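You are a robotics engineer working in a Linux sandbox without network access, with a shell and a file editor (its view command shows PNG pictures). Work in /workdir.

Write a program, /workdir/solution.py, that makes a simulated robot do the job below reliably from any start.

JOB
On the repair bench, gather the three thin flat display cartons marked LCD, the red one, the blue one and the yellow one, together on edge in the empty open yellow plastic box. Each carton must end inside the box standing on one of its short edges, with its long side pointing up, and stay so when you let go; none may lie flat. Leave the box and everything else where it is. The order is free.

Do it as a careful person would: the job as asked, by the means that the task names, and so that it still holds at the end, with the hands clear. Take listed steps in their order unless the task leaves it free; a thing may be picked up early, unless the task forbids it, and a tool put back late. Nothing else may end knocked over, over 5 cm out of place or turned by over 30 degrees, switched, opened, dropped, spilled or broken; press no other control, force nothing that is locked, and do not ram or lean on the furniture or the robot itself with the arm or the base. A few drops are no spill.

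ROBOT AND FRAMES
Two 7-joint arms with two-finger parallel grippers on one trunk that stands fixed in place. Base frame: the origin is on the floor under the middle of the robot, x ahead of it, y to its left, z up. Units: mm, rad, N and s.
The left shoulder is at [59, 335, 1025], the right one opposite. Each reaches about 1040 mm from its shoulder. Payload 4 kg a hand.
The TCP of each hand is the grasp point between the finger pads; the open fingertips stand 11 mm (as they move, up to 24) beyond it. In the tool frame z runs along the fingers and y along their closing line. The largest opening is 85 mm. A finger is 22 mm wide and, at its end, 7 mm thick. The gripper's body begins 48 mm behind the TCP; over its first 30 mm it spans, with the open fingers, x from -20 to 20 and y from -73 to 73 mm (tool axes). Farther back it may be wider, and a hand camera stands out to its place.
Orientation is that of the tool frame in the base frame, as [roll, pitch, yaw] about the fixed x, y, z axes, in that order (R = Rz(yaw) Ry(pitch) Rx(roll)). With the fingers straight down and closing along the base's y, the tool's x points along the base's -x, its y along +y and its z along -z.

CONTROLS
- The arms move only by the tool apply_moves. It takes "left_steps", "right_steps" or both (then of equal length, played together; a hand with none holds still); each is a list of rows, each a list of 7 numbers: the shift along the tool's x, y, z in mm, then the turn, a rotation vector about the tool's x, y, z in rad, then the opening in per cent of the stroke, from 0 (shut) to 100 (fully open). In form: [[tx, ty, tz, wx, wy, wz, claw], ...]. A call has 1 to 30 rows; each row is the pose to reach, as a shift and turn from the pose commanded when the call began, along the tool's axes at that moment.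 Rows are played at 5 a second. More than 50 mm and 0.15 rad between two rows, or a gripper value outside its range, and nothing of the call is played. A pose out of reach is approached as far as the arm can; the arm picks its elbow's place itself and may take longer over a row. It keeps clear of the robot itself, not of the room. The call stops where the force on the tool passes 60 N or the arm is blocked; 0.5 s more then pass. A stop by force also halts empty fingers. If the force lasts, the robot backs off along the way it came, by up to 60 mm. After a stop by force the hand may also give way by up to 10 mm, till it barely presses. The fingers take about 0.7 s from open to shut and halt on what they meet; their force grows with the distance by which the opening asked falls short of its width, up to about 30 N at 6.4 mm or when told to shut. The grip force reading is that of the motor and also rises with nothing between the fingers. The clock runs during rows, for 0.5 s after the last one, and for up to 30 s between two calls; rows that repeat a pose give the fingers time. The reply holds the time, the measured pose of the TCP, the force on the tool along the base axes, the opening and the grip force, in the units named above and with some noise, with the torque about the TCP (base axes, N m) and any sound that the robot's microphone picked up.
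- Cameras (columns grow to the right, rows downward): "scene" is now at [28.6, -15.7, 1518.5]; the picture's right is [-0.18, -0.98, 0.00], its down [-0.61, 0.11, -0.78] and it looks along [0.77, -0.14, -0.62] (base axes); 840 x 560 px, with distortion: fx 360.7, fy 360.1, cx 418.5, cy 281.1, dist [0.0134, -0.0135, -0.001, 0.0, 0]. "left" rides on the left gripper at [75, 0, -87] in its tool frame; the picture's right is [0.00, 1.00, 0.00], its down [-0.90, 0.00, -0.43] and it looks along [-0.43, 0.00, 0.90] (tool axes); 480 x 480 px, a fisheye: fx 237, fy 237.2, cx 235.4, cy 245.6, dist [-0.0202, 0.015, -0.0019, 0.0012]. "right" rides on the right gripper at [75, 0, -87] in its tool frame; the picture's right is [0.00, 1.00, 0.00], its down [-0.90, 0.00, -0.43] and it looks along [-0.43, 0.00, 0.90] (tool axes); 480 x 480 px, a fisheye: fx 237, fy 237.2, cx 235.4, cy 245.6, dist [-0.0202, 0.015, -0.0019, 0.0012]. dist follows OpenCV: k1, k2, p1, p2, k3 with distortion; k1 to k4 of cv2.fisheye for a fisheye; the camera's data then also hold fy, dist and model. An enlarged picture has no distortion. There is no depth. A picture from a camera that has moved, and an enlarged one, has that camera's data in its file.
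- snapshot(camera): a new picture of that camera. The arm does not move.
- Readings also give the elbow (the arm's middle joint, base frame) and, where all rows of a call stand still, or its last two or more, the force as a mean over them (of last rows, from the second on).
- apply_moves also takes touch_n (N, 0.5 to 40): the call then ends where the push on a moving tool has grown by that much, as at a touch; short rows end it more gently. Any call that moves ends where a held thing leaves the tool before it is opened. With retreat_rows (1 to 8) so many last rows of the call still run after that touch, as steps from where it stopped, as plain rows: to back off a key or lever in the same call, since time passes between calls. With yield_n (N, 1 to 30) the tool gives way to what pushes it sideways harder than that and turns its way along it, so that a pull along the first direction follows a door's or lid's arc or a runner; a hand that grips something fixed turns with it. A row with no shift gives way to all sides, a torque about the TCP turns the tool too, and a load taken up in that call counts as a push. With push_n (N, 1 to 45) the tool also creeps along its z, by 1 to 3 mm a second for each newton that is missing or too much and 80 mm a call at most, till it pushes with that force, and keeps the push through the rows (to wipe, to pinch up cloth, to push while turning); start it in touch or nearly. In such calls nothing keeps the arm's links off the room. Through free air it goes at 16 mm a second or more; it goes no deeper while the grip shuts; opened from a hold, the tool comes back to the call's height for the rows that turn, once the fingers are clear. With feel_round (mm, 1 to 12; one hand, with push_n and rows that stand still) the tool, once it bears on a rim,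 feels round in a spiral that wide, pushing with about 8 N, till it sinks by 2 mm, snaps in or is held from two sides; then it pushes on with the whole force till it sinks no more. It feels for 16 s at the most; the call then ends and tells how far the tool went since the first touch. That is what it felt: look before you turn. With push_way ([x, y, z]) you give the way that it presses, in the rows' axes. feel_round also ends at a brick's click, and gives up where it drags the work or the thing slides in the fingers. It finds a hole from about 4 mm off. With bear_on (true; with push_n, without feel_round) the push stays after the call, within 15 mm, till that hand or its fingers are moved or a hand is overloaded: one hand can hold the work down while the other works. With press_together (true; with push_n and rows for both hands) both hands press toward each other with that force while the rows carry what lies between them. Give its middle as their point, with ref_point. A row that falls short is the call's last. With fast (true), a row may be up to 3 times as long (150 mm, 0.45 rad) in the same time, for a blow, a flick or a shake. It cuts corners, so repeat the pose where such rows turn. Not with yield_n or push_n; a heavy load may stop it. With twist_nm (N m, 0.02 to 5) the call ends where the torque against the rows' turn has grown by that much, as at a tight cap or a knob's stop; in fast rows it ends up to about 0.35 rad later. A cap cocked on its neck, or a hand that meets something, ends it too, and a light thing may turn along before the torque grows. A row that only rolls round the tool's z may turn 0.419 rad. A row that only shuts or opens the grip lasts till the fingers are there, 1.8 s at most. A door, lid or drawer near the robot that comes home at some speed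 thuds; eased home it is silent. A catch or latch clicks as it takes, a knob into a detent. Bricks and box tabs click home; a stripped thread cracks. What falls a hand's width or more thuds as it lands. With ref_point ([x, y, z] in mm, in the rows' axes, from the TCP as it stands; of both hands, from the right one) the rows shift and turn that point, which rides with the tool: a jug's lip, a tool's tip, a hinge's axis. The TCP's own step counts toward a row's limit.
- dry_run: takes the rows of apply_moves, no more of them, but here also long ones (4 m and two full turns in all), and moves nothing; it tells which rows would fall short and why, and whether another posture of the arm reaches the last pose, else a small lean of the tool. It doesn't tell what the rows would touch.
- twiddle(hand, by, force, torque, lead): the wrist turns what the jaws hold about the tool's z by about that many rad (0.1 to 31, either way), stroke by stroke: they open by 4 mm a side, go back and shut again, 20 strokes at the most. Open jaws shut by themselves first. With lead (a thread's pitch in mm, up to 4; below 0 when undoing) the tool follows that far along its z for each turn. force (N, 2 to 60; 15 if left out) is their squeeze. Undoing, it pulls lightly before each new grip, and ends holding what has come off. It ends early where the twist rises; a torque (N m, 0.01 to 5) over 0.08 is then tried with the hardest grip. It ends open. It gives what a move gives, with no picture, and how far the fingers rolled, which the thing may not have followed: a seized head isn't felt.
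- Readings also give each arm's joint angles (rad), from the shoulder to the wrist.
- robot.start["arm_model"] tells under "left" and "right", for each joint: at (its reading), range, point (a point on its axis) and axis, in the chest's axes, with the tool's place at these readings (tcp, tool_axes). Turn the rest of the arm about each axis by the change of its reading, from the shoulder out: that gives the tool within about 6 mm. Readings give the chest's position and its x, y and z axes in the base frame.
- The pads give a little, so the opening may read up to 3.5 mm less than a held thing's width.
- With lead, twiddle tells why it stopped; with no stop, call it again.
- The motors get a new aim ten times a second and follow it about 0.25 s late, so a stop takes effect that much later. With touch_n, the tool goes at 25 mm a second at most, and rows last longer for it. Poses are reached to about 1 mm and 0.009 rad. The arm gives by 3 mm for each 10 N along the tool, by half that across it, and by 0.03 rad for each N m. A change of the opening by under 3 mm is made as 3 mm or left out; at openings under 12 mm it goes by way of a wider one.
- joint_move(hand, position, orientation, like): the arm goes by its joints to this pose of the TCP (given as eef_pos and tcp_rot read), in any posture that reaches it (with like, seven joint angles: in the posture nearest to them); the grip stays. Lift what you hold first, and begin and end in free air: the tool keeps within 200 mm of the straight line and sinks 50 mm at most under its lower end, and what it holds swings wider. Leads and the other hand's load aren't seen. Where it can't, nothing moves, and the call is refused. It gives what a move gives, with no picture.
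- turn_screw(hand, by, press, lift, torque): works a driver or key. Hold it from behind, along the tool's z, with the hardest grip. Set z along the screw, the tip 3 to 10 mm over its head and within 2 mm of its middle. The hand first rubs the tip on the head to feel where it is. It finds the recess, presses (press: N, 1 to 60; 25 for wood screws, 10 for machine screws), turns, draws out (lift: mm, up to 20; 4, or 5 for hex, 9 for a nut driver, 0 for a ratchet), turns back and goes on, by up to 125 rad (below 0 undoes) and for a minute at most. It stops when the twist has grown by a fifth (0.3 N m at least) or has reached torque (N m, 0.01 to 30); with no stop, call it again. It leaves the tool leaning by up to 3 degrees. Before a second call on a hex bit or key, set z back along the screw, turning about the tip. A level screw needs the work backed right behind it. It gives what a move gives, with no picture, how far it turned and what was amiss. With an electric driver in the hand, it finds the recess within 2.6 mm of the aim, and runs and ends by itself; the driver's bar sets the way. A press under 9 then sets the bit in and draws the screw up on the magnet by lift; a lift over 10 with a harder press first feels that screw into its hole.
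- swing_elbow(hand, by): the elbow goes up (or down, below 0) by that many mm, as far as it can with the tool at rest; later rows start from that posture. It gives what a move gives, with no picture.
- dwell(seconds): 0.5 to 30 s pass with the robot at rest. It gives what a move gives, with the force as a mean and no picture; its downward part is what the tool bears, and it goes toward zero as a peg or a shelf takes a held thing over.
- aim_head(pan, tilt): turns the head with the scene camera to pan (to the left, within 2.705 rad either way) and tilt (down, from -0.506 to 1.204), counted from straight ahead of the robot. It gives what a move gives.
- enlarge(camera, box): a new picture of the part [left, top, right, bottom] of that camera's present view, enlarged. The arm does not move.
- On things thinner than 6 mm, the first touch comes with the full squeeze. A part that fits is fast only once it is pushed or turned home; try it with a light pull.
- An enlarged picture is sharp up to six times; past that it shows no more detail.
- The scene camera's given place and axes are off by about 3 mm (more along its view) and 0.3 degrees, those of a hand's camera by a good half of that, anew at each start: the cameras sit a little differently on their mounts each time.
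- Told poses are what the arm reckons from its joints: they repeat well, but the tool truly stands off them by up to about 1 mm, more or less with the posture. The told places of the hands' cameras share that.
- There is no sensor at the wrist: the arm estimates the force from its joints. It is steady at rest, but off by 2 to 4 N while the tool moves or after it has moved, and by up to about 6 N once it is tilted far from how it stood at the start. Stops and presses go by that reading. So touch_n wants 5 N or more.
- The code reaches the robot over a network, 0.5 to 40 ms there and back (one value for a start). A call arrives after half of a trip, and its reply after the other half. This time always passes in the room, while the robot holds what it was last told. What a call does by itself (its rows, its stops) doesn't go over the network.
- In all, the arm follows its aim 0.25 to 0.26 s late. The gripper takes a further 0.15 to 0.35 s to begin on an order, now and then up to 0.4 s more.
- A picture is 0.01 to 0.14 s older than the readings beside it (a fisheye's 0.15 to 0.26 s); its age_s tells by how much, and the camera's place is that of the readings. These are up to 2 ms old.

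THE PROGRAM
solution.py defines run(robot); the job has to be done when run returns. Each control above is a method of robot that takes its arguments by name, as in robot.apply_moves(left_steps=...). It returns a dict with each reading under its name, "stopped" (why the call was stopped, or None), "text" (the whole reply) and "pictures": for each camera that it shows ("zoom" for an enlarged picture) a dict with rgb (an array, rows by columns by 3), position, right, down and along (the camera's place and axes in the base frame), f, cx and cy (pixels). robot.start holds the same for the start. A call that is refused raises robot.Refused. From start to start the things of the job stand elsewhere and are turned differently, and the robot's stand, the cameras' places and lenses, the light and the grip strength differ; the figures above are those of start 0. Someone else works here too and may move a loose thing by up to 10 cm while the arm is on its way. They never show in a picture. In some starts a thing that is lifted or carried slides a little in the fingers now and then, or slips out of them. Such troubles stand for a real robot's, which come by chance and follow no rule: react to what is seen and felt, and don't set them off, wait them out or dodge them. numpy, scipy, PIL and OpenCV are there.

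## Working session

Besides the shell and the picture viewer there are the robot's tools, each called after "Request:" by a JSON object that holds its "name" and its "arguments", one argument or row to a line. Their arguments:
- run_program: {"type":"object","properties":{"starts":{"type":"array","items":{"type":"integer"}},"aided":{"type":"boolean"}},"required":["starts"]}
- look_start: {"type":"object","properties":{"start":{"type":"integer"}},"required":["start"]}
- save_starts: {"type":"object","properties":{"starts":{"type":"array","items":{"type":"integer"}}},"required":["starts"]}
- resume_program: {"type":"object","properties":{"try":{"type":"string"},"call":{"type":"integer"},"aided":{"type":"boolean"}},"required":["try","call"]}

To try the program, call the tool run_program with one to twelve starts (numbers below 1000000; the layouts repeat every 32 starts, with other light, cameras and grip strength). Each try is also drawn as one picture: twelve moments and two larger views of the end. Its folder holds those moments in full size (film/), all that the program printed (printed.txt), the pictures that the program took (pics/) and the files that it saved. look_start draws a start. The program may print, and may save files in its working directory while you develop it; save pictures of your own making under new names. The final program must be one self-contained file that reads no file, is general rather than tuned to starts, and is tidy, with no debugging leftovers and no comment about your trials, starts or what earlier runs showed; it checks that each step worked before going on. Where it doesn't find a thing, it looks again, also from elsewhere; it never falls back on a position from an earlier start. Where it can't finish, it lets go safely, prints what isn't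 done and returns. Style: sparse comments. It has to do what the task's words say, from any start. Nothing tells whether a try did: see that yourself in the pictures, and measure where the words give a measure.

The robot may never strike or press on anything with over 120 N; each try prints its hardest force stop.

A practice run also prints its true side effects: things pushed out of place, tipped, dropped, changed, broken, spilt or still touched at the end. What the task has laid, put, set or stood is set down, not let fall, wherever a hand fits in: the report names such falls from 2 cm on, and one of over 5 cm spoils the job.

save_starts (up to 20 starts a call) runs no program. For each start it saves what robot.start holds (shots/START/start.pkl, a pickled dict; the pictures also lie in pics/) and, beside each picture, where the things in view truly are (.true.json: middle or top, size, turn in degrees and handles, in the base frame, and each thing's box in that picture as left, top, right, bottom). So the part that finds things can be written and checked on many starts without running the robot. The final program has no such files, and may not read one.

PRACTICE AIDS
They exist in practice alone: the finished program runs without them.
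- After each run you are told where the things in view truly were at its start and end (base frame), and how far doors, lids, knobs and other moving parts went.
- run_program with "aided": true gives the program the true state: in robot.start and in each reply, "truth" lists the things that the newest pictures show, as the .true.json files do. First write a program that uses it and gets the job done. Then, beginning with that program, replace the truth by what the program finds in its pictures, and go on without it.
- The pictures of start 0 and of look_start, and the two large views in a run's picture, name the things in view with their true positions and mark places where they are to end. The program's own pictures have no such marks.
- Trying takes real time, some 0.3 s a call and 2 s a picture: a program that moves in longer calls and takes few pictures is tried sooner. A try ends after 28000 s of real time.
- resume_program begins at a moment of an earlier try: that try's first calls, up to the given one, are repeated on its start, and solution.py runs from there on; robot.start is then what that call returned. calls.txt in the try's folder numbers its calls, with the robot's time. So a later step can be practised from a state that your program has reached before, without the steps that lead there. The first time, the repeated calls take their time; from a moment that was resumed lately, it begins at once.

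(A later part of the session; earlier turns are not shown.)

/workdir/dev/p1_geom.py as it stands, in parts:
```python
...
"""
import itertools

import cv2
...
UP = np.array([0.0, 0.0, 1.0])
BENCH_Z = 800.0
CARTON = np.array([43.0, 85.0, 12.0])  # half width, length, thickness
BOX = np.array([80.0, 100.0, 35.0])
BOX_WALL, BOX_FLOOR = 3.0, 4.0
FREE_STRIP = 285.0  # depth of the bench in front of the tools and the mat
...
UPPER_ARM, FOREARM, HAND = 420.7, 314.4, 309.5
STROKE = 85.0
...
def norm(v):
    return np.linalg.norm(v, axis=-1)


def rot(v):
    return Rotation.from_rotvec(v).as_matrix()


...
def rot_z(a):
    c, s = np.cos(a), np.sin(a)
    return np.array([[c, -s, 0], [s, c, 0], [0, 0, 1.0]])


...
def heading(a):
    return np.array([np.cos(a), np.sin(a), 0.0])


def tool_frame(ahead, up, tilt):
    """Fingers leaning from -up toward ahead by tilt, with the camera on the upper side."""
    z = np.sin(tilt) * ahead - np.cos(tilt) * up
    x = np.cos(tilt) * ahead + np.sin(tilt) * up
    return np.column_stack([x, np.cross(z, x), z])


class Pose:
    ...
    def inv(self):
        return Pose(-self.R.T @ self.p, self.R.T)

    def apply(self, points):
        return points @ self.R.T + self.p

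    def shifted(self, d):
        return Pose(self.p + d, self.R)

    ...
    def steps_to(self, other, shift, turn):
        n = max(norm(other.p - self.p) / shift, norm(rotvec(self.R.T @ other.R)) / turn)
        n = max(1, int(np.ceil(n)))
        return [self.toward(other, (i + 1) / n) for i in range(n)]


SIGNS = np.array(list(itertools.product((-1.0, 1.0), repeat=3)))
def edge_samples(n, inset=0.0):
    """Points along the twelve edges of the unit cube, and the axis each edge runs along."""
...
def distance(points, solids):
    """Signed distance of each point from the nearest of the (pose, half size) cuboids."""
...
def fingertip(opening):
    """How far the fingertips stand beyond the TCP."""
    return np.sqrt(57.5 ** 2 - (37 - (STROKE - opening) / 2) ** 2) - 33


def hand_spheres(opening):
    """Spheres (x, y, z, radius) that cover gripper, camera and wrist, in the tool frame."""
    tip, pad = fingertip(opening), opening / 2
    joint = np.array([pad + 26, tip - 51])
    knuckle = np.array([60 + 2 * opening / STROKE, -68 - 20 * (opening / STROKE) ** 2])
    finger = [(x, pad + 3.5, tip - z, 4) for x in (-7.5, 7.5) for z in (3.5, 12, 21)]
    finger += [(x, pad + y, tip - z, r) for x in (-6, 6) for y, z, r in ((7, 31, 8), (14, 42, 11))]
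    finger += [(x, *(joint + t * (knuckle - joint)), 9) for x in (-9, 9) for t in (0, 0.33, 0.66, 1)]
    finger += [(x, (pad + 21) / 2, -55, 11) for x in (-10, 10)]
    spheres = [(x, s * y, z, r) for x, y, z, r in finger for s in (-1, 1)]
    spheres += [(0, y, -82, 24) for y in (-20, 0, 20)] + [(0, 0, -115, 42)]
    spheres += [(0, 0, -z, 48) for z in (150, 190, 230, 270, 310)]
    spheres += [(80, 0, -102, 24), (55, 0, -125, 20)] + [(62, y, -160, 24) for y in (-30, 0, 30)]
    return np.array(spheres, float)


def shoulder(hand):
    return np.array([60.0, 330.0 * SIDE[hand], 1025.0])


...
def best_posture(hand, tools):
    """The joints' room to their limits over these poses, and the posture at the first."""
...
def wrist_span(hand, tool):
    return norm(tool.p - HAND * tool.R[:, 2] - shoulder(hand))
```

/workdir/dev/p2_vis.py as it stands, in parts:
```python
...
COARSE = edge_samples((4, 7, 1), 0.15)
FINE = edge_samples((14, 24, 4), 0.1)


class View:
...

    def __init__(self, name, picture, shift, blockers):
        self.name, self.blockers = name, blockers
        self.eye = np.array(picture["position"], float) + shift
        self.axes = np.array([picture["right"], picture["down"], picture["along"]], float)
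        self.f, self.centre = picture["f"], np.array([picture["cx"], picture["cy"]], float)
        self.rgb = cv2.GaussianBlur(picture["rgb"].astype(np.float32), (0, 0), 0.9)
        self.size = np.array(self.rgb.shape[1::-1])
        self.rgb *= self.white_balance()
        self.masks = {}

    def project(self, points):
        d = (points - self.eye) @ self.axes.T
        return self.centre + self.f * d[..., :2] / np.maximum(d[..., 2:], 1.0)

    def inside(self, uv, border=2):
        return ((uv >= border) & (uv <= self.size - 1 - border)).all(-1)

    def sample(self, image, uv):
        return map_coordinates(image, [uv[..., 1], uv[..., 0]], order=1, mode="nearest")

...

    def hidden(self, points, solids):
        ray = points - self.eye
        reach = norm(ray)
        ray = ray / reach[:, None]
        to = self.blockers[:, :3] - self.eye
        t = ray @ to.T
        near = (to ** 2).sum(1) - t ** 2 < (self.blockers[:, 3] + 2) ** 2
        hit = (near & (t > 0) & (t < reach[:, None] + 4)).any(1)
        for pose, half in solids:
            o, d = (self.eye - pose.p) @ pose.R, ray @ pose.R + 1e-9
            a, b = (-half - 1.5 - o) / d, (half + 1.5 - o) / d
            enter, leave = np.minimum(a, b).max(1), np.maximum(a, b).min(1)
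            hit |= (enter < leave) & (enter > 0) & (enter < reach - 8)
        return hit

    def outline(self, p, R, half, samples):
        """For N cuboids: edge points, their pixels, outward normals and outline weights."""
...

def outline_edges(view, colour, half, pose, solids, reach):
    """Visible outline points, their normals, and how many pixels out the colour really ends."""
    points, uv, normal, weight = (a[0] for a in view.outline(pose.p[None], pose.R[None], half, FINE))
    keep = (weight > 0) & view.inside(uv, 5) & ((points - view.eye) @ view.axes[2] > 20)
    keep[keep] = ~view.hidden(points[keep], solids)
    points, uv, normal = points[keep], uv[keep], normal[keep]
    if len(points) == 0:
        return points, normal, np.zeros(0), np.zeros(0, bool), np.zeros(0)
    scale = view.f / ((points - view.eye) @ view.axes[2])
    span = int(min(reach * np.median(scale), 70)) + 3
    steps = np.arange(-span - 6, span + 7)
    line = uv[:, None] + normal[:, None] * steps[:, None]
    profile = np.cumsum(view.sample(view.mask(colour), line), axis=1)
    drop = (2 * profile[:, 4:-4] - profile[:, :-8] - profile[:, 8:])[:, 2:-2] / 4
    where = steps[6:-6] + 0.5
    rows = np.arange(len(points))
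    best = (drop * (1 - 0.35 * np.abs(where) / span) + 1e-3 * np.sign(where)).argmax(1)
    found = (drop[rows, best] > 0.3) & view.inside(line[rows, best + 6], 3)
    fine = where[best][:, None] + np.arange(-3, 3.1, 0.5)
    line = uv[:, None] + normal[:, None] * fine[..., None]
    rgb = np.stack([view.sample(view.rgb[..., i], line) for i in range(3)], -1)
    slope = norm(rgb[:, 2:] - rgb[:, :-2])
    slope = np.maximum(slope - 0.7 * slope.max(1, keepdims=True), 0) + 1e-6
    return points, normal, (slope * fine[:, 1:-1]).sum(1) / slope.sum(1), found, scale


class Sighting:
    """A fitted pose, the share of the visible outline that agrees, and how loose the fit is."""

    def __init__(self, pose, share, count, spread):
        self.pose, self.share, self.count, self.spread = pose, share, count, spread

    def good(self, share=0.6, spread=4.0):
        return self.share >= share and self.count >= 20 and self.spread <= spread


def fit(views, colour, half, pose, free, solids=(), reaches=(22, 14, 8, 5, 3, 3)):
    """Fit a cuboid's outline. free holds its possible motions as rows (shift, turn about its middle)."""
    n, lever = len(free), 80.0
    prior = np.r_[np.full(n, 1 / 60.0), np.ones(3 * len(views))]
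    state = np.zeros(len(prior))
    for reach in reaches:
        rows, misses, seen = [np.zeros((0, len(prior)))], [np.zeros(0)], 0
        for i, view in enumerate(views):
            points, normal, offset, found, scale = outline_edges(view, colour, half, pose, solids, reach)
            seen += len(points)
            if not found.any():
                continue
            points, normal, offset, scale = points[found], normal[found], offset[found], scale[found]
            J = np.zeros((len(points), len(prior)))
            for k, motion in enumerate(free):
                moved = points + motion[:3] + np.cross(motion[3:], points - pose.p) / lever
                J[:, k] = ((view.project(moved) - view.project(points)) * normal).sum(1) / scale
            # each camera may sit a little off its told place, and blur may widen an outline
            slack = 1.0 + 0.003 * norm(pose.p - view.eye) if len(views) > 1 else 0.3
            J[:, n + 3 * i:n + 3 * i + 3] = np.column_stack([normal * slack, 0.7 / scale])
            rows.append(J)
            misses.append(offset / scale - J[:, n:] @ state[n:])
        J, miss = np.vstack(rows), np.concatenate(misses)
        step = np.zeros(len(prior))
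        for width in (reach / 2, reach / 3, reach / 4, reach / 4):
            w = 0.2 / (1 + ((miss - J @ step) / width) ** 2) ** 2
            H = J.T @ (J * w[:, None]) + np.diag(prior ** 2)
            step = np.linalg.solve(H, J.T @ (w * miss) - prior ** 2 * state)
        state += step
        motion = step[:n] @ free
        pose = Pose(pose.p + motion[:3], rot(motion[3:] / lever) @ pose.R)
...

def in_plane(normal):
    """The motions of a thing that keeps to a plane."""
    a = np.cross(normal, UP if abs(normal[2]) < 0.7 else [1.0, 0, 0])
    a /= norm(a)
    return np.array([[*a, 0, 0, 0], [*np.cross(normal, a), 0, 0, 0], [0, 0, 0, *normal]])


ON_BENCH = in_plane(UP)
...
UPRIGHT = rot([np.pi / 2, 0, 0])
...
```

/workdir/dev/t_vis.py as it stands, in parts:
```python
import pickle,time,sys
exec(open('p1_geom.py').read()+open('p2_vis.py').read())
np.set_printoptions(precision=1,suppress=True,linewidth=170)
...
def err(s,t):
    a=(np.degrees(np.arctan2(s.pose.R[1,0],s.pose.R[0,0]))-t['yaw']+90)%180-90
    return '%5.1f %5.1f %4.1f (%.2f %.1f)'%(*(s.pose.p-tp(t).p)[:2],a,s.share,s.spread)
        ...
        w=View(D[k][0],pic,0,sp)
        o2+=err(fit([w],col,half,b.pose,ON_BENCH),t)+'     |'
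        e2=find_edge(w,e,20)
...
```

View /tmp/a.png

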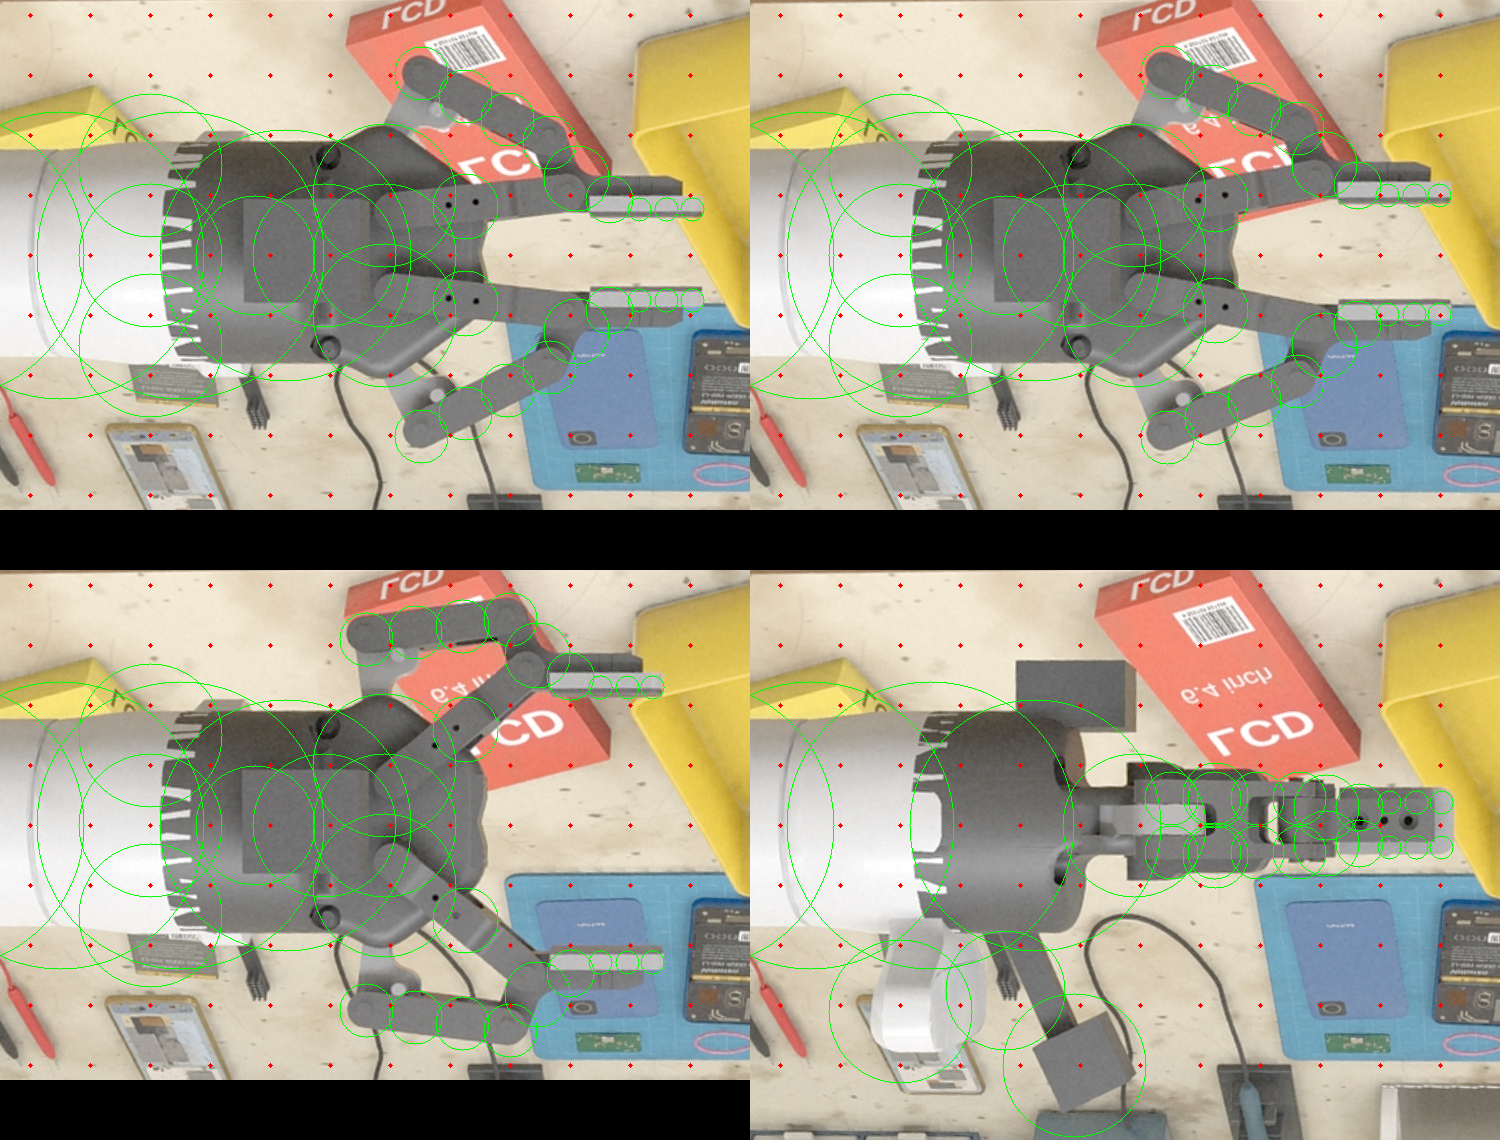

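```bash
cd /workdir/dev; python3 - <<'E'
s=open('p1_geom.py').read()
a=s.index("    finger = [(x, pad + 3.5");b=s.index("    return np.array(spheres, float)")
s=s[:a]+'''    finger = [(x, pad + 3.5, tip - z, 4) for x in (-7.5, 7.5) for z in (3.5, 13, 23, 33)]
    finger += [(0, pad + 7, tip - z, 7) for z in (12, 22, 32)] + [(0, pad + 16, tip - 48, 9)]
    finger += [(x, pad + 8, tip - 45, 8) for x in (-11, 11)]
    finger += [(x, *(joint + t * (knuckle - joint)), 8) for x in (-6, 6) for t in (0, 0.33, 0.66, 1)]
    finger += [(x, (pad + 21) / 2, -55, 11) for x in (-10, 10)]
    spheres = [(x, s * y, z, r) for x, y, z, r in finger for s in (-1, 1)]
    spheres += [(0, y, -80, 24) for y in (-20, 0, 20)] + [(0, 0, -118, 42)]
    spheres += [(0, 0, -z, 48) for z in (160, 200, 240, 275, 310)]
    spheres += [(-40, y, z, 17) for y in (-8, 8) for z in (-92, -112)]
    spheres += [(80, 0, -100, 24), (52, 0, -115, 14)] + [(56, y, -152, 22) for y in (-30, 0, 30)]
'''+s[b:]
s=s.replace("import itertools\n","import functools\nimport itertools\n").replace("def hand_spheres(","@functools.lru_cache(maxsize=None)\ndef hand_spheres(")
s=s.replace("def shoulder(hand):",'''def hand_gap(tools, opening, solids):
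    """The least distance between the hand at these poses and the solids."""
    spheres = hand_spheres(opening)
    return (distance(np.array([t.apply(spheres[:, :3]) for t in tools]), solids) - spheres[:, 3]).min()


def shoulder(hand):''')
open('p1_geom.py','w').write(s)

s=open('p2_vis.py').read()
s=s.replace("def __init__(self, name, picture, shift, blockers):","def __init__(self, name, picture, forward, blockers):")
s=s.replace("""        self.eye = np.array(picture["position"], float) + shift
""","").replace("""        self.f, self.centre =""","""        self.eye = np.array(picture["position"], float) + forward * self.axes[2]
        self.f, self.centre =""")
s=s.replace("    def hidden(self, points, solids):\n",'    def hidden(self, points, solids, alike=()):\n        """Which points lie behind the robot or a solid, or in front of a solid of their colour."""\n')
s=s.replace("""        for pose, half in solids:
            o, d =""","""        for i, (pose, half) in enumerate([*solids, *alike]):
            o, d =""").replace("hit |= (enter < leave) & (enter > 0) & (enter < reach - 8)","hit |= (enter < leave) & (enter > 0) & ((enter < reach - 8) | (i >= len(solids)))")
s=s.replace("def outline_edges(view, colour, half, pose, solids, reach):","def outline_edges(view, colour, half, pose, solids, alike, reach):").replace("~view.hidden(points[keep], solids)","~view.hidden(points[keep], solids, alike)")
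a=s.index("class Sighting:");b=s.index("def in_plane")
s=s[:a]+'''class Sighting:
    """A fitted pose, the share of the visible outline that agrees, and how loose the fit is."""

    def __init__(self, pose, share, count, spread, forward):
        self.pose, self.share, self.count, self.spread, self.forward = pose, share, count, spread, forward

    def good(self, share=0.6, spread=4.0):
        return self.share >= share and self.count >= 18 and self.spread <= spread


def fit(views, colour, half, pose, free, solids=(), alike=(), reaches=(22, 14, 8, 5, 3, 3)):
    """Fit a cuboid's outline. free holds its possible motions as rows (shift, turn about its middle)."""
    n, lever = len(free), 80.0
    prior = np.r_[np.full(n, 1 / 60.0), np.ones(4 * len(views))]
    state = np.zeros(len(prior))
    for reach in reaches:
        rows, misses, seen = [np.zeros((0, len(prior)))], [np.zeros(0)], 0
        for i, view in enumerate(views):
            points, normal, offset, found, scale = outline_edges(view, colour, half, pose, solids, alike, reach)
            seen += len(points)
            if not found.any():
                continue
            points, normal, offset, scale = points[found], normal[found], offset[found], scale[found]

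            def outward(shift):
                return ((view.project(points + shift) - view.project(points)) * normal).sum(1) / scale

            J = np.zeros((len(points), len(prior)))
            for k, motion in enumerate(free):
                J[:, k] = outward(motion[:3] + np.cross(motion[3:], points - pose.p) / lever)
            # each camera may sit a little off its told place, and blur may widen an outline
            slack = 1.0 + 0.006 * norm(pose.p - view.eye) if len(views) > 1 else 0.3
            J[:, n + 4 * i:n + 4 * i + 4] = np.column_stack(
                [DEPTH_SLACK * outward(-view.axes[2]), normal * slack, 0.5 / scale])
            rows.append(J)
            misses.append(offset / scale - J[:, n:] @ state[n:])
        J, miss = np.vstack(rows), np.concatenate(misses)
        step = np.zeros(len(prior))
        for width in (reach / 2, reach / 3, reach / 4, reach / 4):
            w = 0.4 / (1 + ((miss - J @ step) / max(width, 1.2)) ** 2) ** 2
            H = J.T @ (J * w[:, None]) + np.diag(prior ** 2)
            step = np.linalg.solve(H, J.T @ (w * miss) - prior ** 2 * state)
        state += step
        motion = step[:n] @ free
        pose = Pose(pose.p + motion[:3], rot(motion[3:] / lever) @ pose.R)
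    count = int((np.abs(miss - J @ step) < 2.0).sum())
    spread = np.sqrt(np.linalg.eigvalsh(np.linalg.inv(H)[:n, :n]).max())
    return Sighting(pose, count / max(seen, 1), count, spread, DEPTH_SLACK * state[n])


'''+s[b:]
s=s.replace("FINE = edge_samples((14, 24, 4), 0.1)\n","FINE = edge_samples((14, 24, 4), 0.1)\nDEPTH_SLACK = 4.0\n")
s+='''

def find_clutter(view, edge, solids):
    """Points of the bench's front strip that something unknown covers, such as a lead."""
    x, y = np.meshgrid(np.arange(12, FREE_STRIP + 20, 2.0), np.arange(-680, 680, 2.0))
    points = edge.apply(np.stack([x, y, np.full(x.shape, 3.0)], -1))
    uv = view.project(points)
    top, low = view.sample(view.rgb.max(-1), uv), view.sample(view.rgb.min(-1), uv)
    odd = ((top < 0.4 * np.median(top)) | (low < 0.55 * top)) & view.inside(uv)
    odd[odd] = ~view.hidden(points[odd], (), [(pose, half + 12) for pose, half in solids])
    _, labels, stats, _ = cv2.connectedComponentsWithStats(odd.astype(np.uint8))
    long = stats[:, [cv2.CC_STAT_WIDTH, cv2.CC_STAT_HEIGHT]].max(1) > 20
    points = points[odd & long[labels]]
    return np.unique(np.rint(points / [8, 8, 1]), axis=0) * [8, 8, 1]
'''
open('p2_vis.py','w').write(s)
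s=open('t_vis.py').read()
s=s.replace("o2+=err(fit([w],col,half,b.pose,ON_BENCH),t)+'     |'","q=fit([w],col,half,b.pose,ON_BENCH);o2+=err(q,t)+'%4.1f |'%q.forward")
open('t_vis.py','w').write(s)
E
python3 t_vis.py 2>/dev/null | grep edge | cut -c1-140
cat > p3_plan.py <<'E'


# ---------------------------------------------------------------- planning

RIM = edge_samples((10, 18, 2))[0] * CARTON
SLOT_HEIGHT = BENCH_Z + BOX_FLOOR + CARTON[1]
REST_ON_BENCH = 25.0  # how far inside the edge the middle of an overhanging carton stays
TURN_PER_MM = 0.0055  # the fastest turn that a carton follows under the widest fingers
PINCH_OPENING = 48.0
BACK_OFF = 62.0


def is_flat(pose):
    return abs(pose.R[2, 2]) > 0.95


def is_upright(pose):
    return abs(pose.R[2, 1]) > 0.97


def corner_grip(tilt, inset):
    """The tool in the frame of a carton (x ahead, y up) that it holds by the near top corner."""
    ahead, up = np.eye(3)[:2]
    R = tool_frame(ahead, up, tilt)
    return Pose((inset - CARTON[0]) * ahead + (CARTON[1] - inset) * up - 5 * R[:, 2], R)


def standing(x, y, azimuth):
    return Pose([x, y, SLOT_HEIGHT], rot_z(azimuth) @ UPRIGHT)


def backed(tool, by):
    return tool.shifted(-by * tool.R[:, 2])


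class Grasp:
    def __init__(self, cost, tool, carton, joints):
        self.cost, self.tool, self.carton, self.joints = cost, tool, carton, joints


def plan_grasp(hand, carton, edge, slot, solids):
    """The best pinch at a free corner that also reaches the slot, or None."""
    if edge.inv().apply(carton.p)[0] < 14:
        return None
    best = None
    for flip, degrees in itertools.product(((1, 1, 1), (-1, 1, -1), (1, -1, -1), (-1, -1, 1)), (48, 56, 64, 72)):
        turned = Pose(carton.p, carton.R * flip)
        tilt = np.radians(degrees)
        span = wrist_span(hand, (slot @ corner_grip(tilt, 20)).shifted(95 * UP))
        if span > 712 or (turned @ corner_grip(tilt, 20)).R[0, 2] < 0.25:
            continue
        for inset in (21, 18, 15):
            tool = turned @ corner_grip(tilt, inset)
            ready = backed(tool, BACK_OFF)
            way = [backed(tool, -3), backed(tool, 30), ready] + [ready.shifted(z * UP) for z in (40, 80, 130)]
            gap = hand_gap(way, PINCH_OPENING, solids)
            if gap < 6:
                continue
            room, _ = best_posture(hand, [tool, ready, ready.shifted(170 * UP)])
            if room < 0.12 or abs(ready.p[1] - HAND * ready.R[1, 2]) > 740:
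                break
            cost = (0.12 * (21 - inset) + 0.1 * max(12 - gap, 0) + 4 * max(0.4 - room, 0)
                    + 0.02 * abs(degrees - 56) + 0.02 * max(span - 680, 0))
            if best is None or cost < best.cost:
                joints = best_posture(hand, [ready.shifted(170 * UP), ready, tool])[1]
                best = Grasp(cost, tool, turned, joints)
    return best


def plan_press(hand, path, spread, edge, solids):
    """Tool pose in the carton's frame and opening with which both fingertips can draw it along."""
    middle = path[len(path) // 2]
    toward = middle.p - shoulder(hand)
    poses = path[::3] + path[-1:]
    best = (1e9, None, None)
    for swing, inward, aside in itertools.product(np.radians(np.arange(-60, 61, 15)), (14, 0), (0, -10, 10)):
        ahead = heading(np.arctan2(toward[1], toward[0]) + swing)
        across = np.cross(UP, ahead)
        offset = middle.R.T @ (inward * edge.R[:, 0] + aside * across)
        limit = (CARTON[:2] - 11 - np.abs(offset[:2])) / (np.abs(middle.R.T @ across)[:2] + 1e-6)
        opening = float(min(STROKE, np.floor(2 * limit.min() - 7), max(2 * spread + 3, 46)))
        if opening < max(2 * spread - 7, 24):
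            continue
        for tilt in np.radians(np.arange(20, 61, 5)):
            R = tool_frame(ahead, UP, tilt)
            tip = middle.apply(offset) + CARTON[2] * UP
            press = middle.inv() @ Pose(tip - R @ [-11, 0, fingertip(opening)], R)
            tools = [pose @ press for pose in poses]
            above = [tools[0].shifted(60 * UP), tools[-1].shifted(60 * UP)]
            if max(wrist_span(hand, t) for t in tools + above) < 705:
                gap = hand_gap(tools + above, opening, solids)
                cost = (0.6 * abs(swing) + tilt + 0.03 * (abs(aside) - inward) + 0.15 * max(16 - gap, 0)
                        + 0.02 * max(2 * spread + 3 - opening, 0))
                if gap > 5 and cost < best[0] and best_posture(hand, tools[::2])[0] > 0.15:
                    best = (cost, press, opening)
                break
    return best[1:]


def drag_path(carton, stops, turn):
    corners = np.array([carton.p, *stops])
    run = np.r_[0, np.cumsum(norm(np.diff(corners, axis=0)))]
    s = np.linspace(0, run[-1], int(run[-1] / 7) + 2)
    points = np.column_stack([np.interp(s, run, corners[:, i]) for i in range(3)])
    return [Pose(p, rot_z(turn * t / run[-1]) @ carton.R) for p, t in zip(points, s)], run[-1]


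def plan_drag(hand, carton, edge, slot, bench, others, clutter):
    """Cost, carton poses on the way to the edge, tool pose on the carton and opening; or None."""
    depth, along = edge.inv().apply(carton.p)[:2]
    clutter = clutter[norm(clutter - carton.p) < 260]

    def at(x, y):
        return edge.apply(np.array([x, along + y, carton.p[2] - BENCH_Z]))

    def gaps(path):
        known = distance(np.array([pose.apply(RIM) for pose in path]), others).min(1)
        return known, np.array([distance(clutter, [(pose, CARTON)]).min(initial=99) for pose in path])

    start, start_clutter = (g[0] for g in gaps([carton]))
    options = []
    for aside, turn in itertools.product((0, -20, 20, -45, 45, -75, 75, -110, 110), np.arange(-4, 5) * 0.16):
        end = at(REST_ON_BENCH, aside)
        goal = Pose(end, rot_z(turn) @ carton.R)
        if gaps([goal])[0][0] < 5:
            continue
        grasp = plan_grasp(hand, goal.shifted(4 * edge.R[:, 0]), edge, slot, bench + others)
        if grasp is None:
            continue
        deep = max(depth, 45)
        detours = [[at(deep, aside)]] if aside else []
        detours += [[at(deep + x, aside / 2 + y)] for x, y in ((35, 0), (0, -45), (0, 45), (60, 0))]
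        for via in [[]] + detours:
            path, length = drag_path(carton, via + [end], turn)
            spread = 46 * abs(turn) / (TURN_PER_MM * length)
            if spread <= 46:
                cost = grasp.cost + 0.006 * length + 0.8 * abs(turn) + 0.3 * len(via) + 0.01 * spread
                options.append((cost, path, spread))
    options.sort(key=lambda option: option[0])
    best = None
    for cost, path, spread in options:
        if best is not None and cost > best[0]:
            break
        gap, gap_clutter = (g.min() for g in gaps(path[1:]))
        if gap < min(start - 1, 5):
            continue
        cost += 0.12 * max(min(start, 16) - gap, 0) + 0.1 * max(min(start_clutter, 15) - gap_clutter, 0)
        if best is None or cost < best[0]:
            press, opening = plan_press(hand, path, spread, edge, others)
            if press is not None:
                best = (cost, path, press, opening)
    return best


def wall_gap(carton, box):
    corners = box.inv().apply(carton.apply(SIGNS * CARTON))
    return (BOX[:2] - BOX_WALL - np.abs(corners[:, :2])).min()


def plan_slots(box, stood, count):
    """Places for the next count cartons, in order, that leave the most room for the fingers."""
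    grip = corner_grip(np.radians(56), 21)
    spheres = hand_spheres(34.0)
    spheres = spheres[spheres[:, 2] > -90]
    body = np.vstack([grip.apply(spheres[:, :3]), RIM[RIM[:, 1] > 84]])
    radius = np.r_[spheres[:, 3], np.full(len(body) - len(spheres), 6.0)]
    stood = [(pose, CARTON) for pose in stood]
    grid = np.array(list(itertools.product(np.linspace(-1, 1, 5), repeat=2)))
    best = (-1e9, None)
    for azimuth in np.radians(np.arange(-28, 15, 3.5)):
        R = rot_z(azimuth) @ UPRIGHT
        room = BOX[:2] - BOX_WALL - np.abs(box.R.T @ R)[:2] @ CARTON
        local = np.vstack([grid * (room - margin) for margin in (10, 14, 19)])
        places = box.apply(np.column_stack([local, np.zeros(len(local))])) * [1, 1, 0] + SLOT_HEIGHT * UP
        points = places[:, None] + body @ R.T

        def want(gap):
            return np.exp(-np.minimum(gap, 30) / 5.0)

        alone = want((room - np.abs(local)).min(1) - 1) + want((distance(points, stood) - radius).min(1))
        total = alone
        if count > 1:
            after = want(np.array([(distance(points, [(Pose(p, R), CARTON)]) - radius).min(1) for p in places]))
            total = alone[:, None] + alone + after
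            if count > 2:
                total = total[:, :, None] + alone + after[:, None] + after
        pick = np.unravel_index(total.argmin(), total.shape)
        merit = -5 * np.log(total[pick]) - 7 * abs(azimuth + 0.12)
        if merit > best[0]:
            best = (merit, [Pose(places[i], R) for i in pick])
    return best[1]


def plan_route(stops, pivot, spheres, solids, gap, step):
    """Tool poses through the stops, raised wherever the spheres would come near a solid."""
    about = Pose(pivot, np.eye(3))
    marks = [stop @ about for stop in stops]
    way = marks[:1]
    for mark in marks[1:]:
        way += way[-1].steps_to(mark, step, step / 330)
    way = [pose @ about.inv() for pose in way]
    points = np.array([tool.apply(spheres[:, :3]) for tool in way])
    lift = np.zeros(len(way))
    for pose, half in solids:
        beside = distance(points * [1, 1, 0] + pose.p[2] * UP, [(pose, half)]) - spheres[:, 3]
        need = pose.p[2] + np.abs(pose.R[2]) @ half + gap + spheres[:, 3] - points[..., 2]
        lift = np.maximum(lift, np.where(beside < 0.6 * gap, need, 0).max(1))
    heights = np.array([tool.p[2] for tool in way])
    apart_by = np.abs(np.arange(len(way))[:, None] - np.arange(len(way)))
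    lift = (heights + lift - step * np.maximum(apart_by - 0.5, 0)).max(1) - heights
    lift[0], lift[-1] = (v if v > step / 2 + 1 else 0 for v in (lift[0], lift[-1]))
    return [tool.shifted(z * UP) for tool, z in zip(way, lift)]
E
cat > t_plan.py <<'E'
import pickle,time,sys,json,glob
exec(open('p1_geom.py').read()+open('p2_vis.py').read()+open('p3_plan.py').read())
np.set_printoptions(precision=1,suppress=True,linewidth=170)
im=np.full((2*330,6*260,3),255,np.uint8)
for k,yaw in enumerate(range(0,180,15)):
    box=Pose([840,-70,835],rot_z(np.radians(yaw)));t=time.time();S=plan_slots(box,[],3)
    g=corner_grip(np.radians(56),21)
    print(yaw,'az %.0f'%np.degrees(np.arctan2(S[0].R[1,0],S[0].R[0,0])),'wall',np.array([wall_gap(s,box) for s in S]),'hand',np.array([hand_gap([S[i]@g],34.,[(s,CARTON) for s in S[:i]]) for i in (1,2)]),'%.1fs'%(time.time()-t))
    def px(P):return np.c_[130-(P[:,1]+70)+260*(k%6),165-(P[:,0]-840)+330*(k//6)].astype(np.int32)
    cv2.polylines(im,[cv2.convexHull(px(box.apply(SIGNS*(BOX-3))))],True,(0,160,200),2)
    for s,c in zip(S,((0,0,255),(0,160,0),(255,0,0))):cv2.fillConvexPoly(im,cv2.convexHull(px(s.apply(SIGNS*CARTON))),c)
cv2.imwrite('/tmp/a.png',im)
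E
python3 t_plan.py
```

```text
     3.8  -2.3 -0.3 (0.87 0.5)-1.0 | -1.1  -0.6  0.2 (0.72 0.8)-2.4 |  1.8   1.1  0.1 (1.00 0.5) 2.2 |  2.0  -0.2 -0.5 (1.00 0.4) 2.1 | edge
     2.5   0.3 -0.0 (1.00 0.4)-0.2 |  0.1   2.0  0.2 (0.75 0.5)-2.0 |  2.1  -3.7 -0.8 (1.00 0.5)-1.2 | -1.3  -1.9  0.1 (1.00 0.4) 0.2 | edge
     0.5   1.6  0.6 (0.89 0.5)-1.4 | -1.1  -0.0  0.1 (1.00 0.4)-3.7 |  2.1  -0.4  0.1 (1.00 0.4) 0.0 |  1.0  -1.3  0.1 (0.88 0.5)-0.3 | edge
     3.8   2.0  0.3 (0.89 0.5)-2.9 |  1.8  -1.2 -0.4 (1.00 0.4)-1.6 |  3.3   7.1  0.4 (1.00 0.5)-0.4 |  7.6   3.4  0.2 (0.99 0.4)-0.9 | edge
     2.2  -0.3 -0.1 (0.80 0.5) 0.2 |  1.5  -0.8  0.4 (1.00 0.5) 1.1 |  0.9   0.9 -0.5 (1.00 0.5)-7.4 |  5.2   0.5  0.1 (1.00 0.4)-1.0 | edge
     1.7   0.1  0.1 (0.83 0.5) 0.7 |  1.7  -2.4 -0.1 (0.74 0.8) 0.1 |  0.5   0.1 -0.4 (1.00 0.5)-1.2 | -0.8  -0.5 -0.1 (1.00 0.4)-0.3 | edge
     0.2   3.4 -0.1 (1.00 0.4) 1.3 |  1.0   1.7  0.4 (0.87 0.5)-0.5 | -0.2   0.7 -0.2 (0.99 0.5)-2.4 |  2.0   0.7  0.6 (1.00 0.4)-0.9 | edge
     1.1   1.3  0.2 (0.80 0.6)-2.8 |  0.2   2.4 -0.0 (0.75 0.6)-4.2 | -2.3   3.3  0.2 (0.99 0.5)-3.4 |  0.9   1.4  0.1 (1.00 0.4)-1.3 | edge
     2.8  -1.0  0.5 (0.74 0.8)-1.8 |  2.9   1.0  0.1 (0.83 0.6)-0.6 |  2.7   1.0  0.1 (1.00 0.5)-0.5 |  4.5   0.7  0.3 (1.00 0.4)-1.3 | edge
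     1.9   1.7  0.0 (0.84 0.5) 3.9 |  1.1   0.9 -0.2 (0.91 0.5) 1.5 | -0.1  -1.8 -0.2 (1.00 0.5)-4.4 |  2.2  -0.0  0.1 (1.00 0.4)-0.0 | edge
     0.7  -0.4 -0.1 (0.93 0.4)-2.0 | -0.6   2.4  0.3 (0.86 0.5)-2.8 | -0.8   0.7  0.1 (1.00 0.5) 0.4 |  0.0   0.1  0.1 (0.93 0.5) 0.8 | edge
     2.2  -0.2 -0.3 (1.00 0.4)-3.8 |  1.5  -2.8 -0.4 (1.00 0.4)-3.1 |  2.0   1.5  0.1 (0.97 0.5)-2.5 |  4.6  -0.7  0.2 (1.00 0.4)-0.6 | edge
0 az 0 wall [19. 19. 24.] hand [64.8 21.9] 0.4s
15 az 14 wall [19.  19.  21.9] hand [62.6 21.8] 0.4s
30 az 14 wall [14.  25.7 14. ] hand [13.6 13.3] 0.4s
45 az -7 wall [10. 14. 14.] hand [49.3 11.7] 0.4s
60 az -28 wall [14.  19.  31.8] hand [32.4 18.2] 0.4s
75 az -14 wall [33.9 19.  19. ] hand [17.4 17.5] 0.4s
90 az 0 wall [32. 19. 19.] hand [19.7 19.7] 0.4s
105 az 14 wall [19.  19.  33.9] hand [27.3 17.4] 0.4s
120 az -4 wall [14. 10. 19.] hand [51.   9.9] 0.4s
135 az -28 wall [14. 14. 14.] hand [16.  15.8] 0.4s
150 az -28 wall [19.  19.  21.8] hand [60.5 20.6] 0.4s
165 az -14 wall [21.9 19.  19. ] hand [22.3 21.8] 0.4s
```

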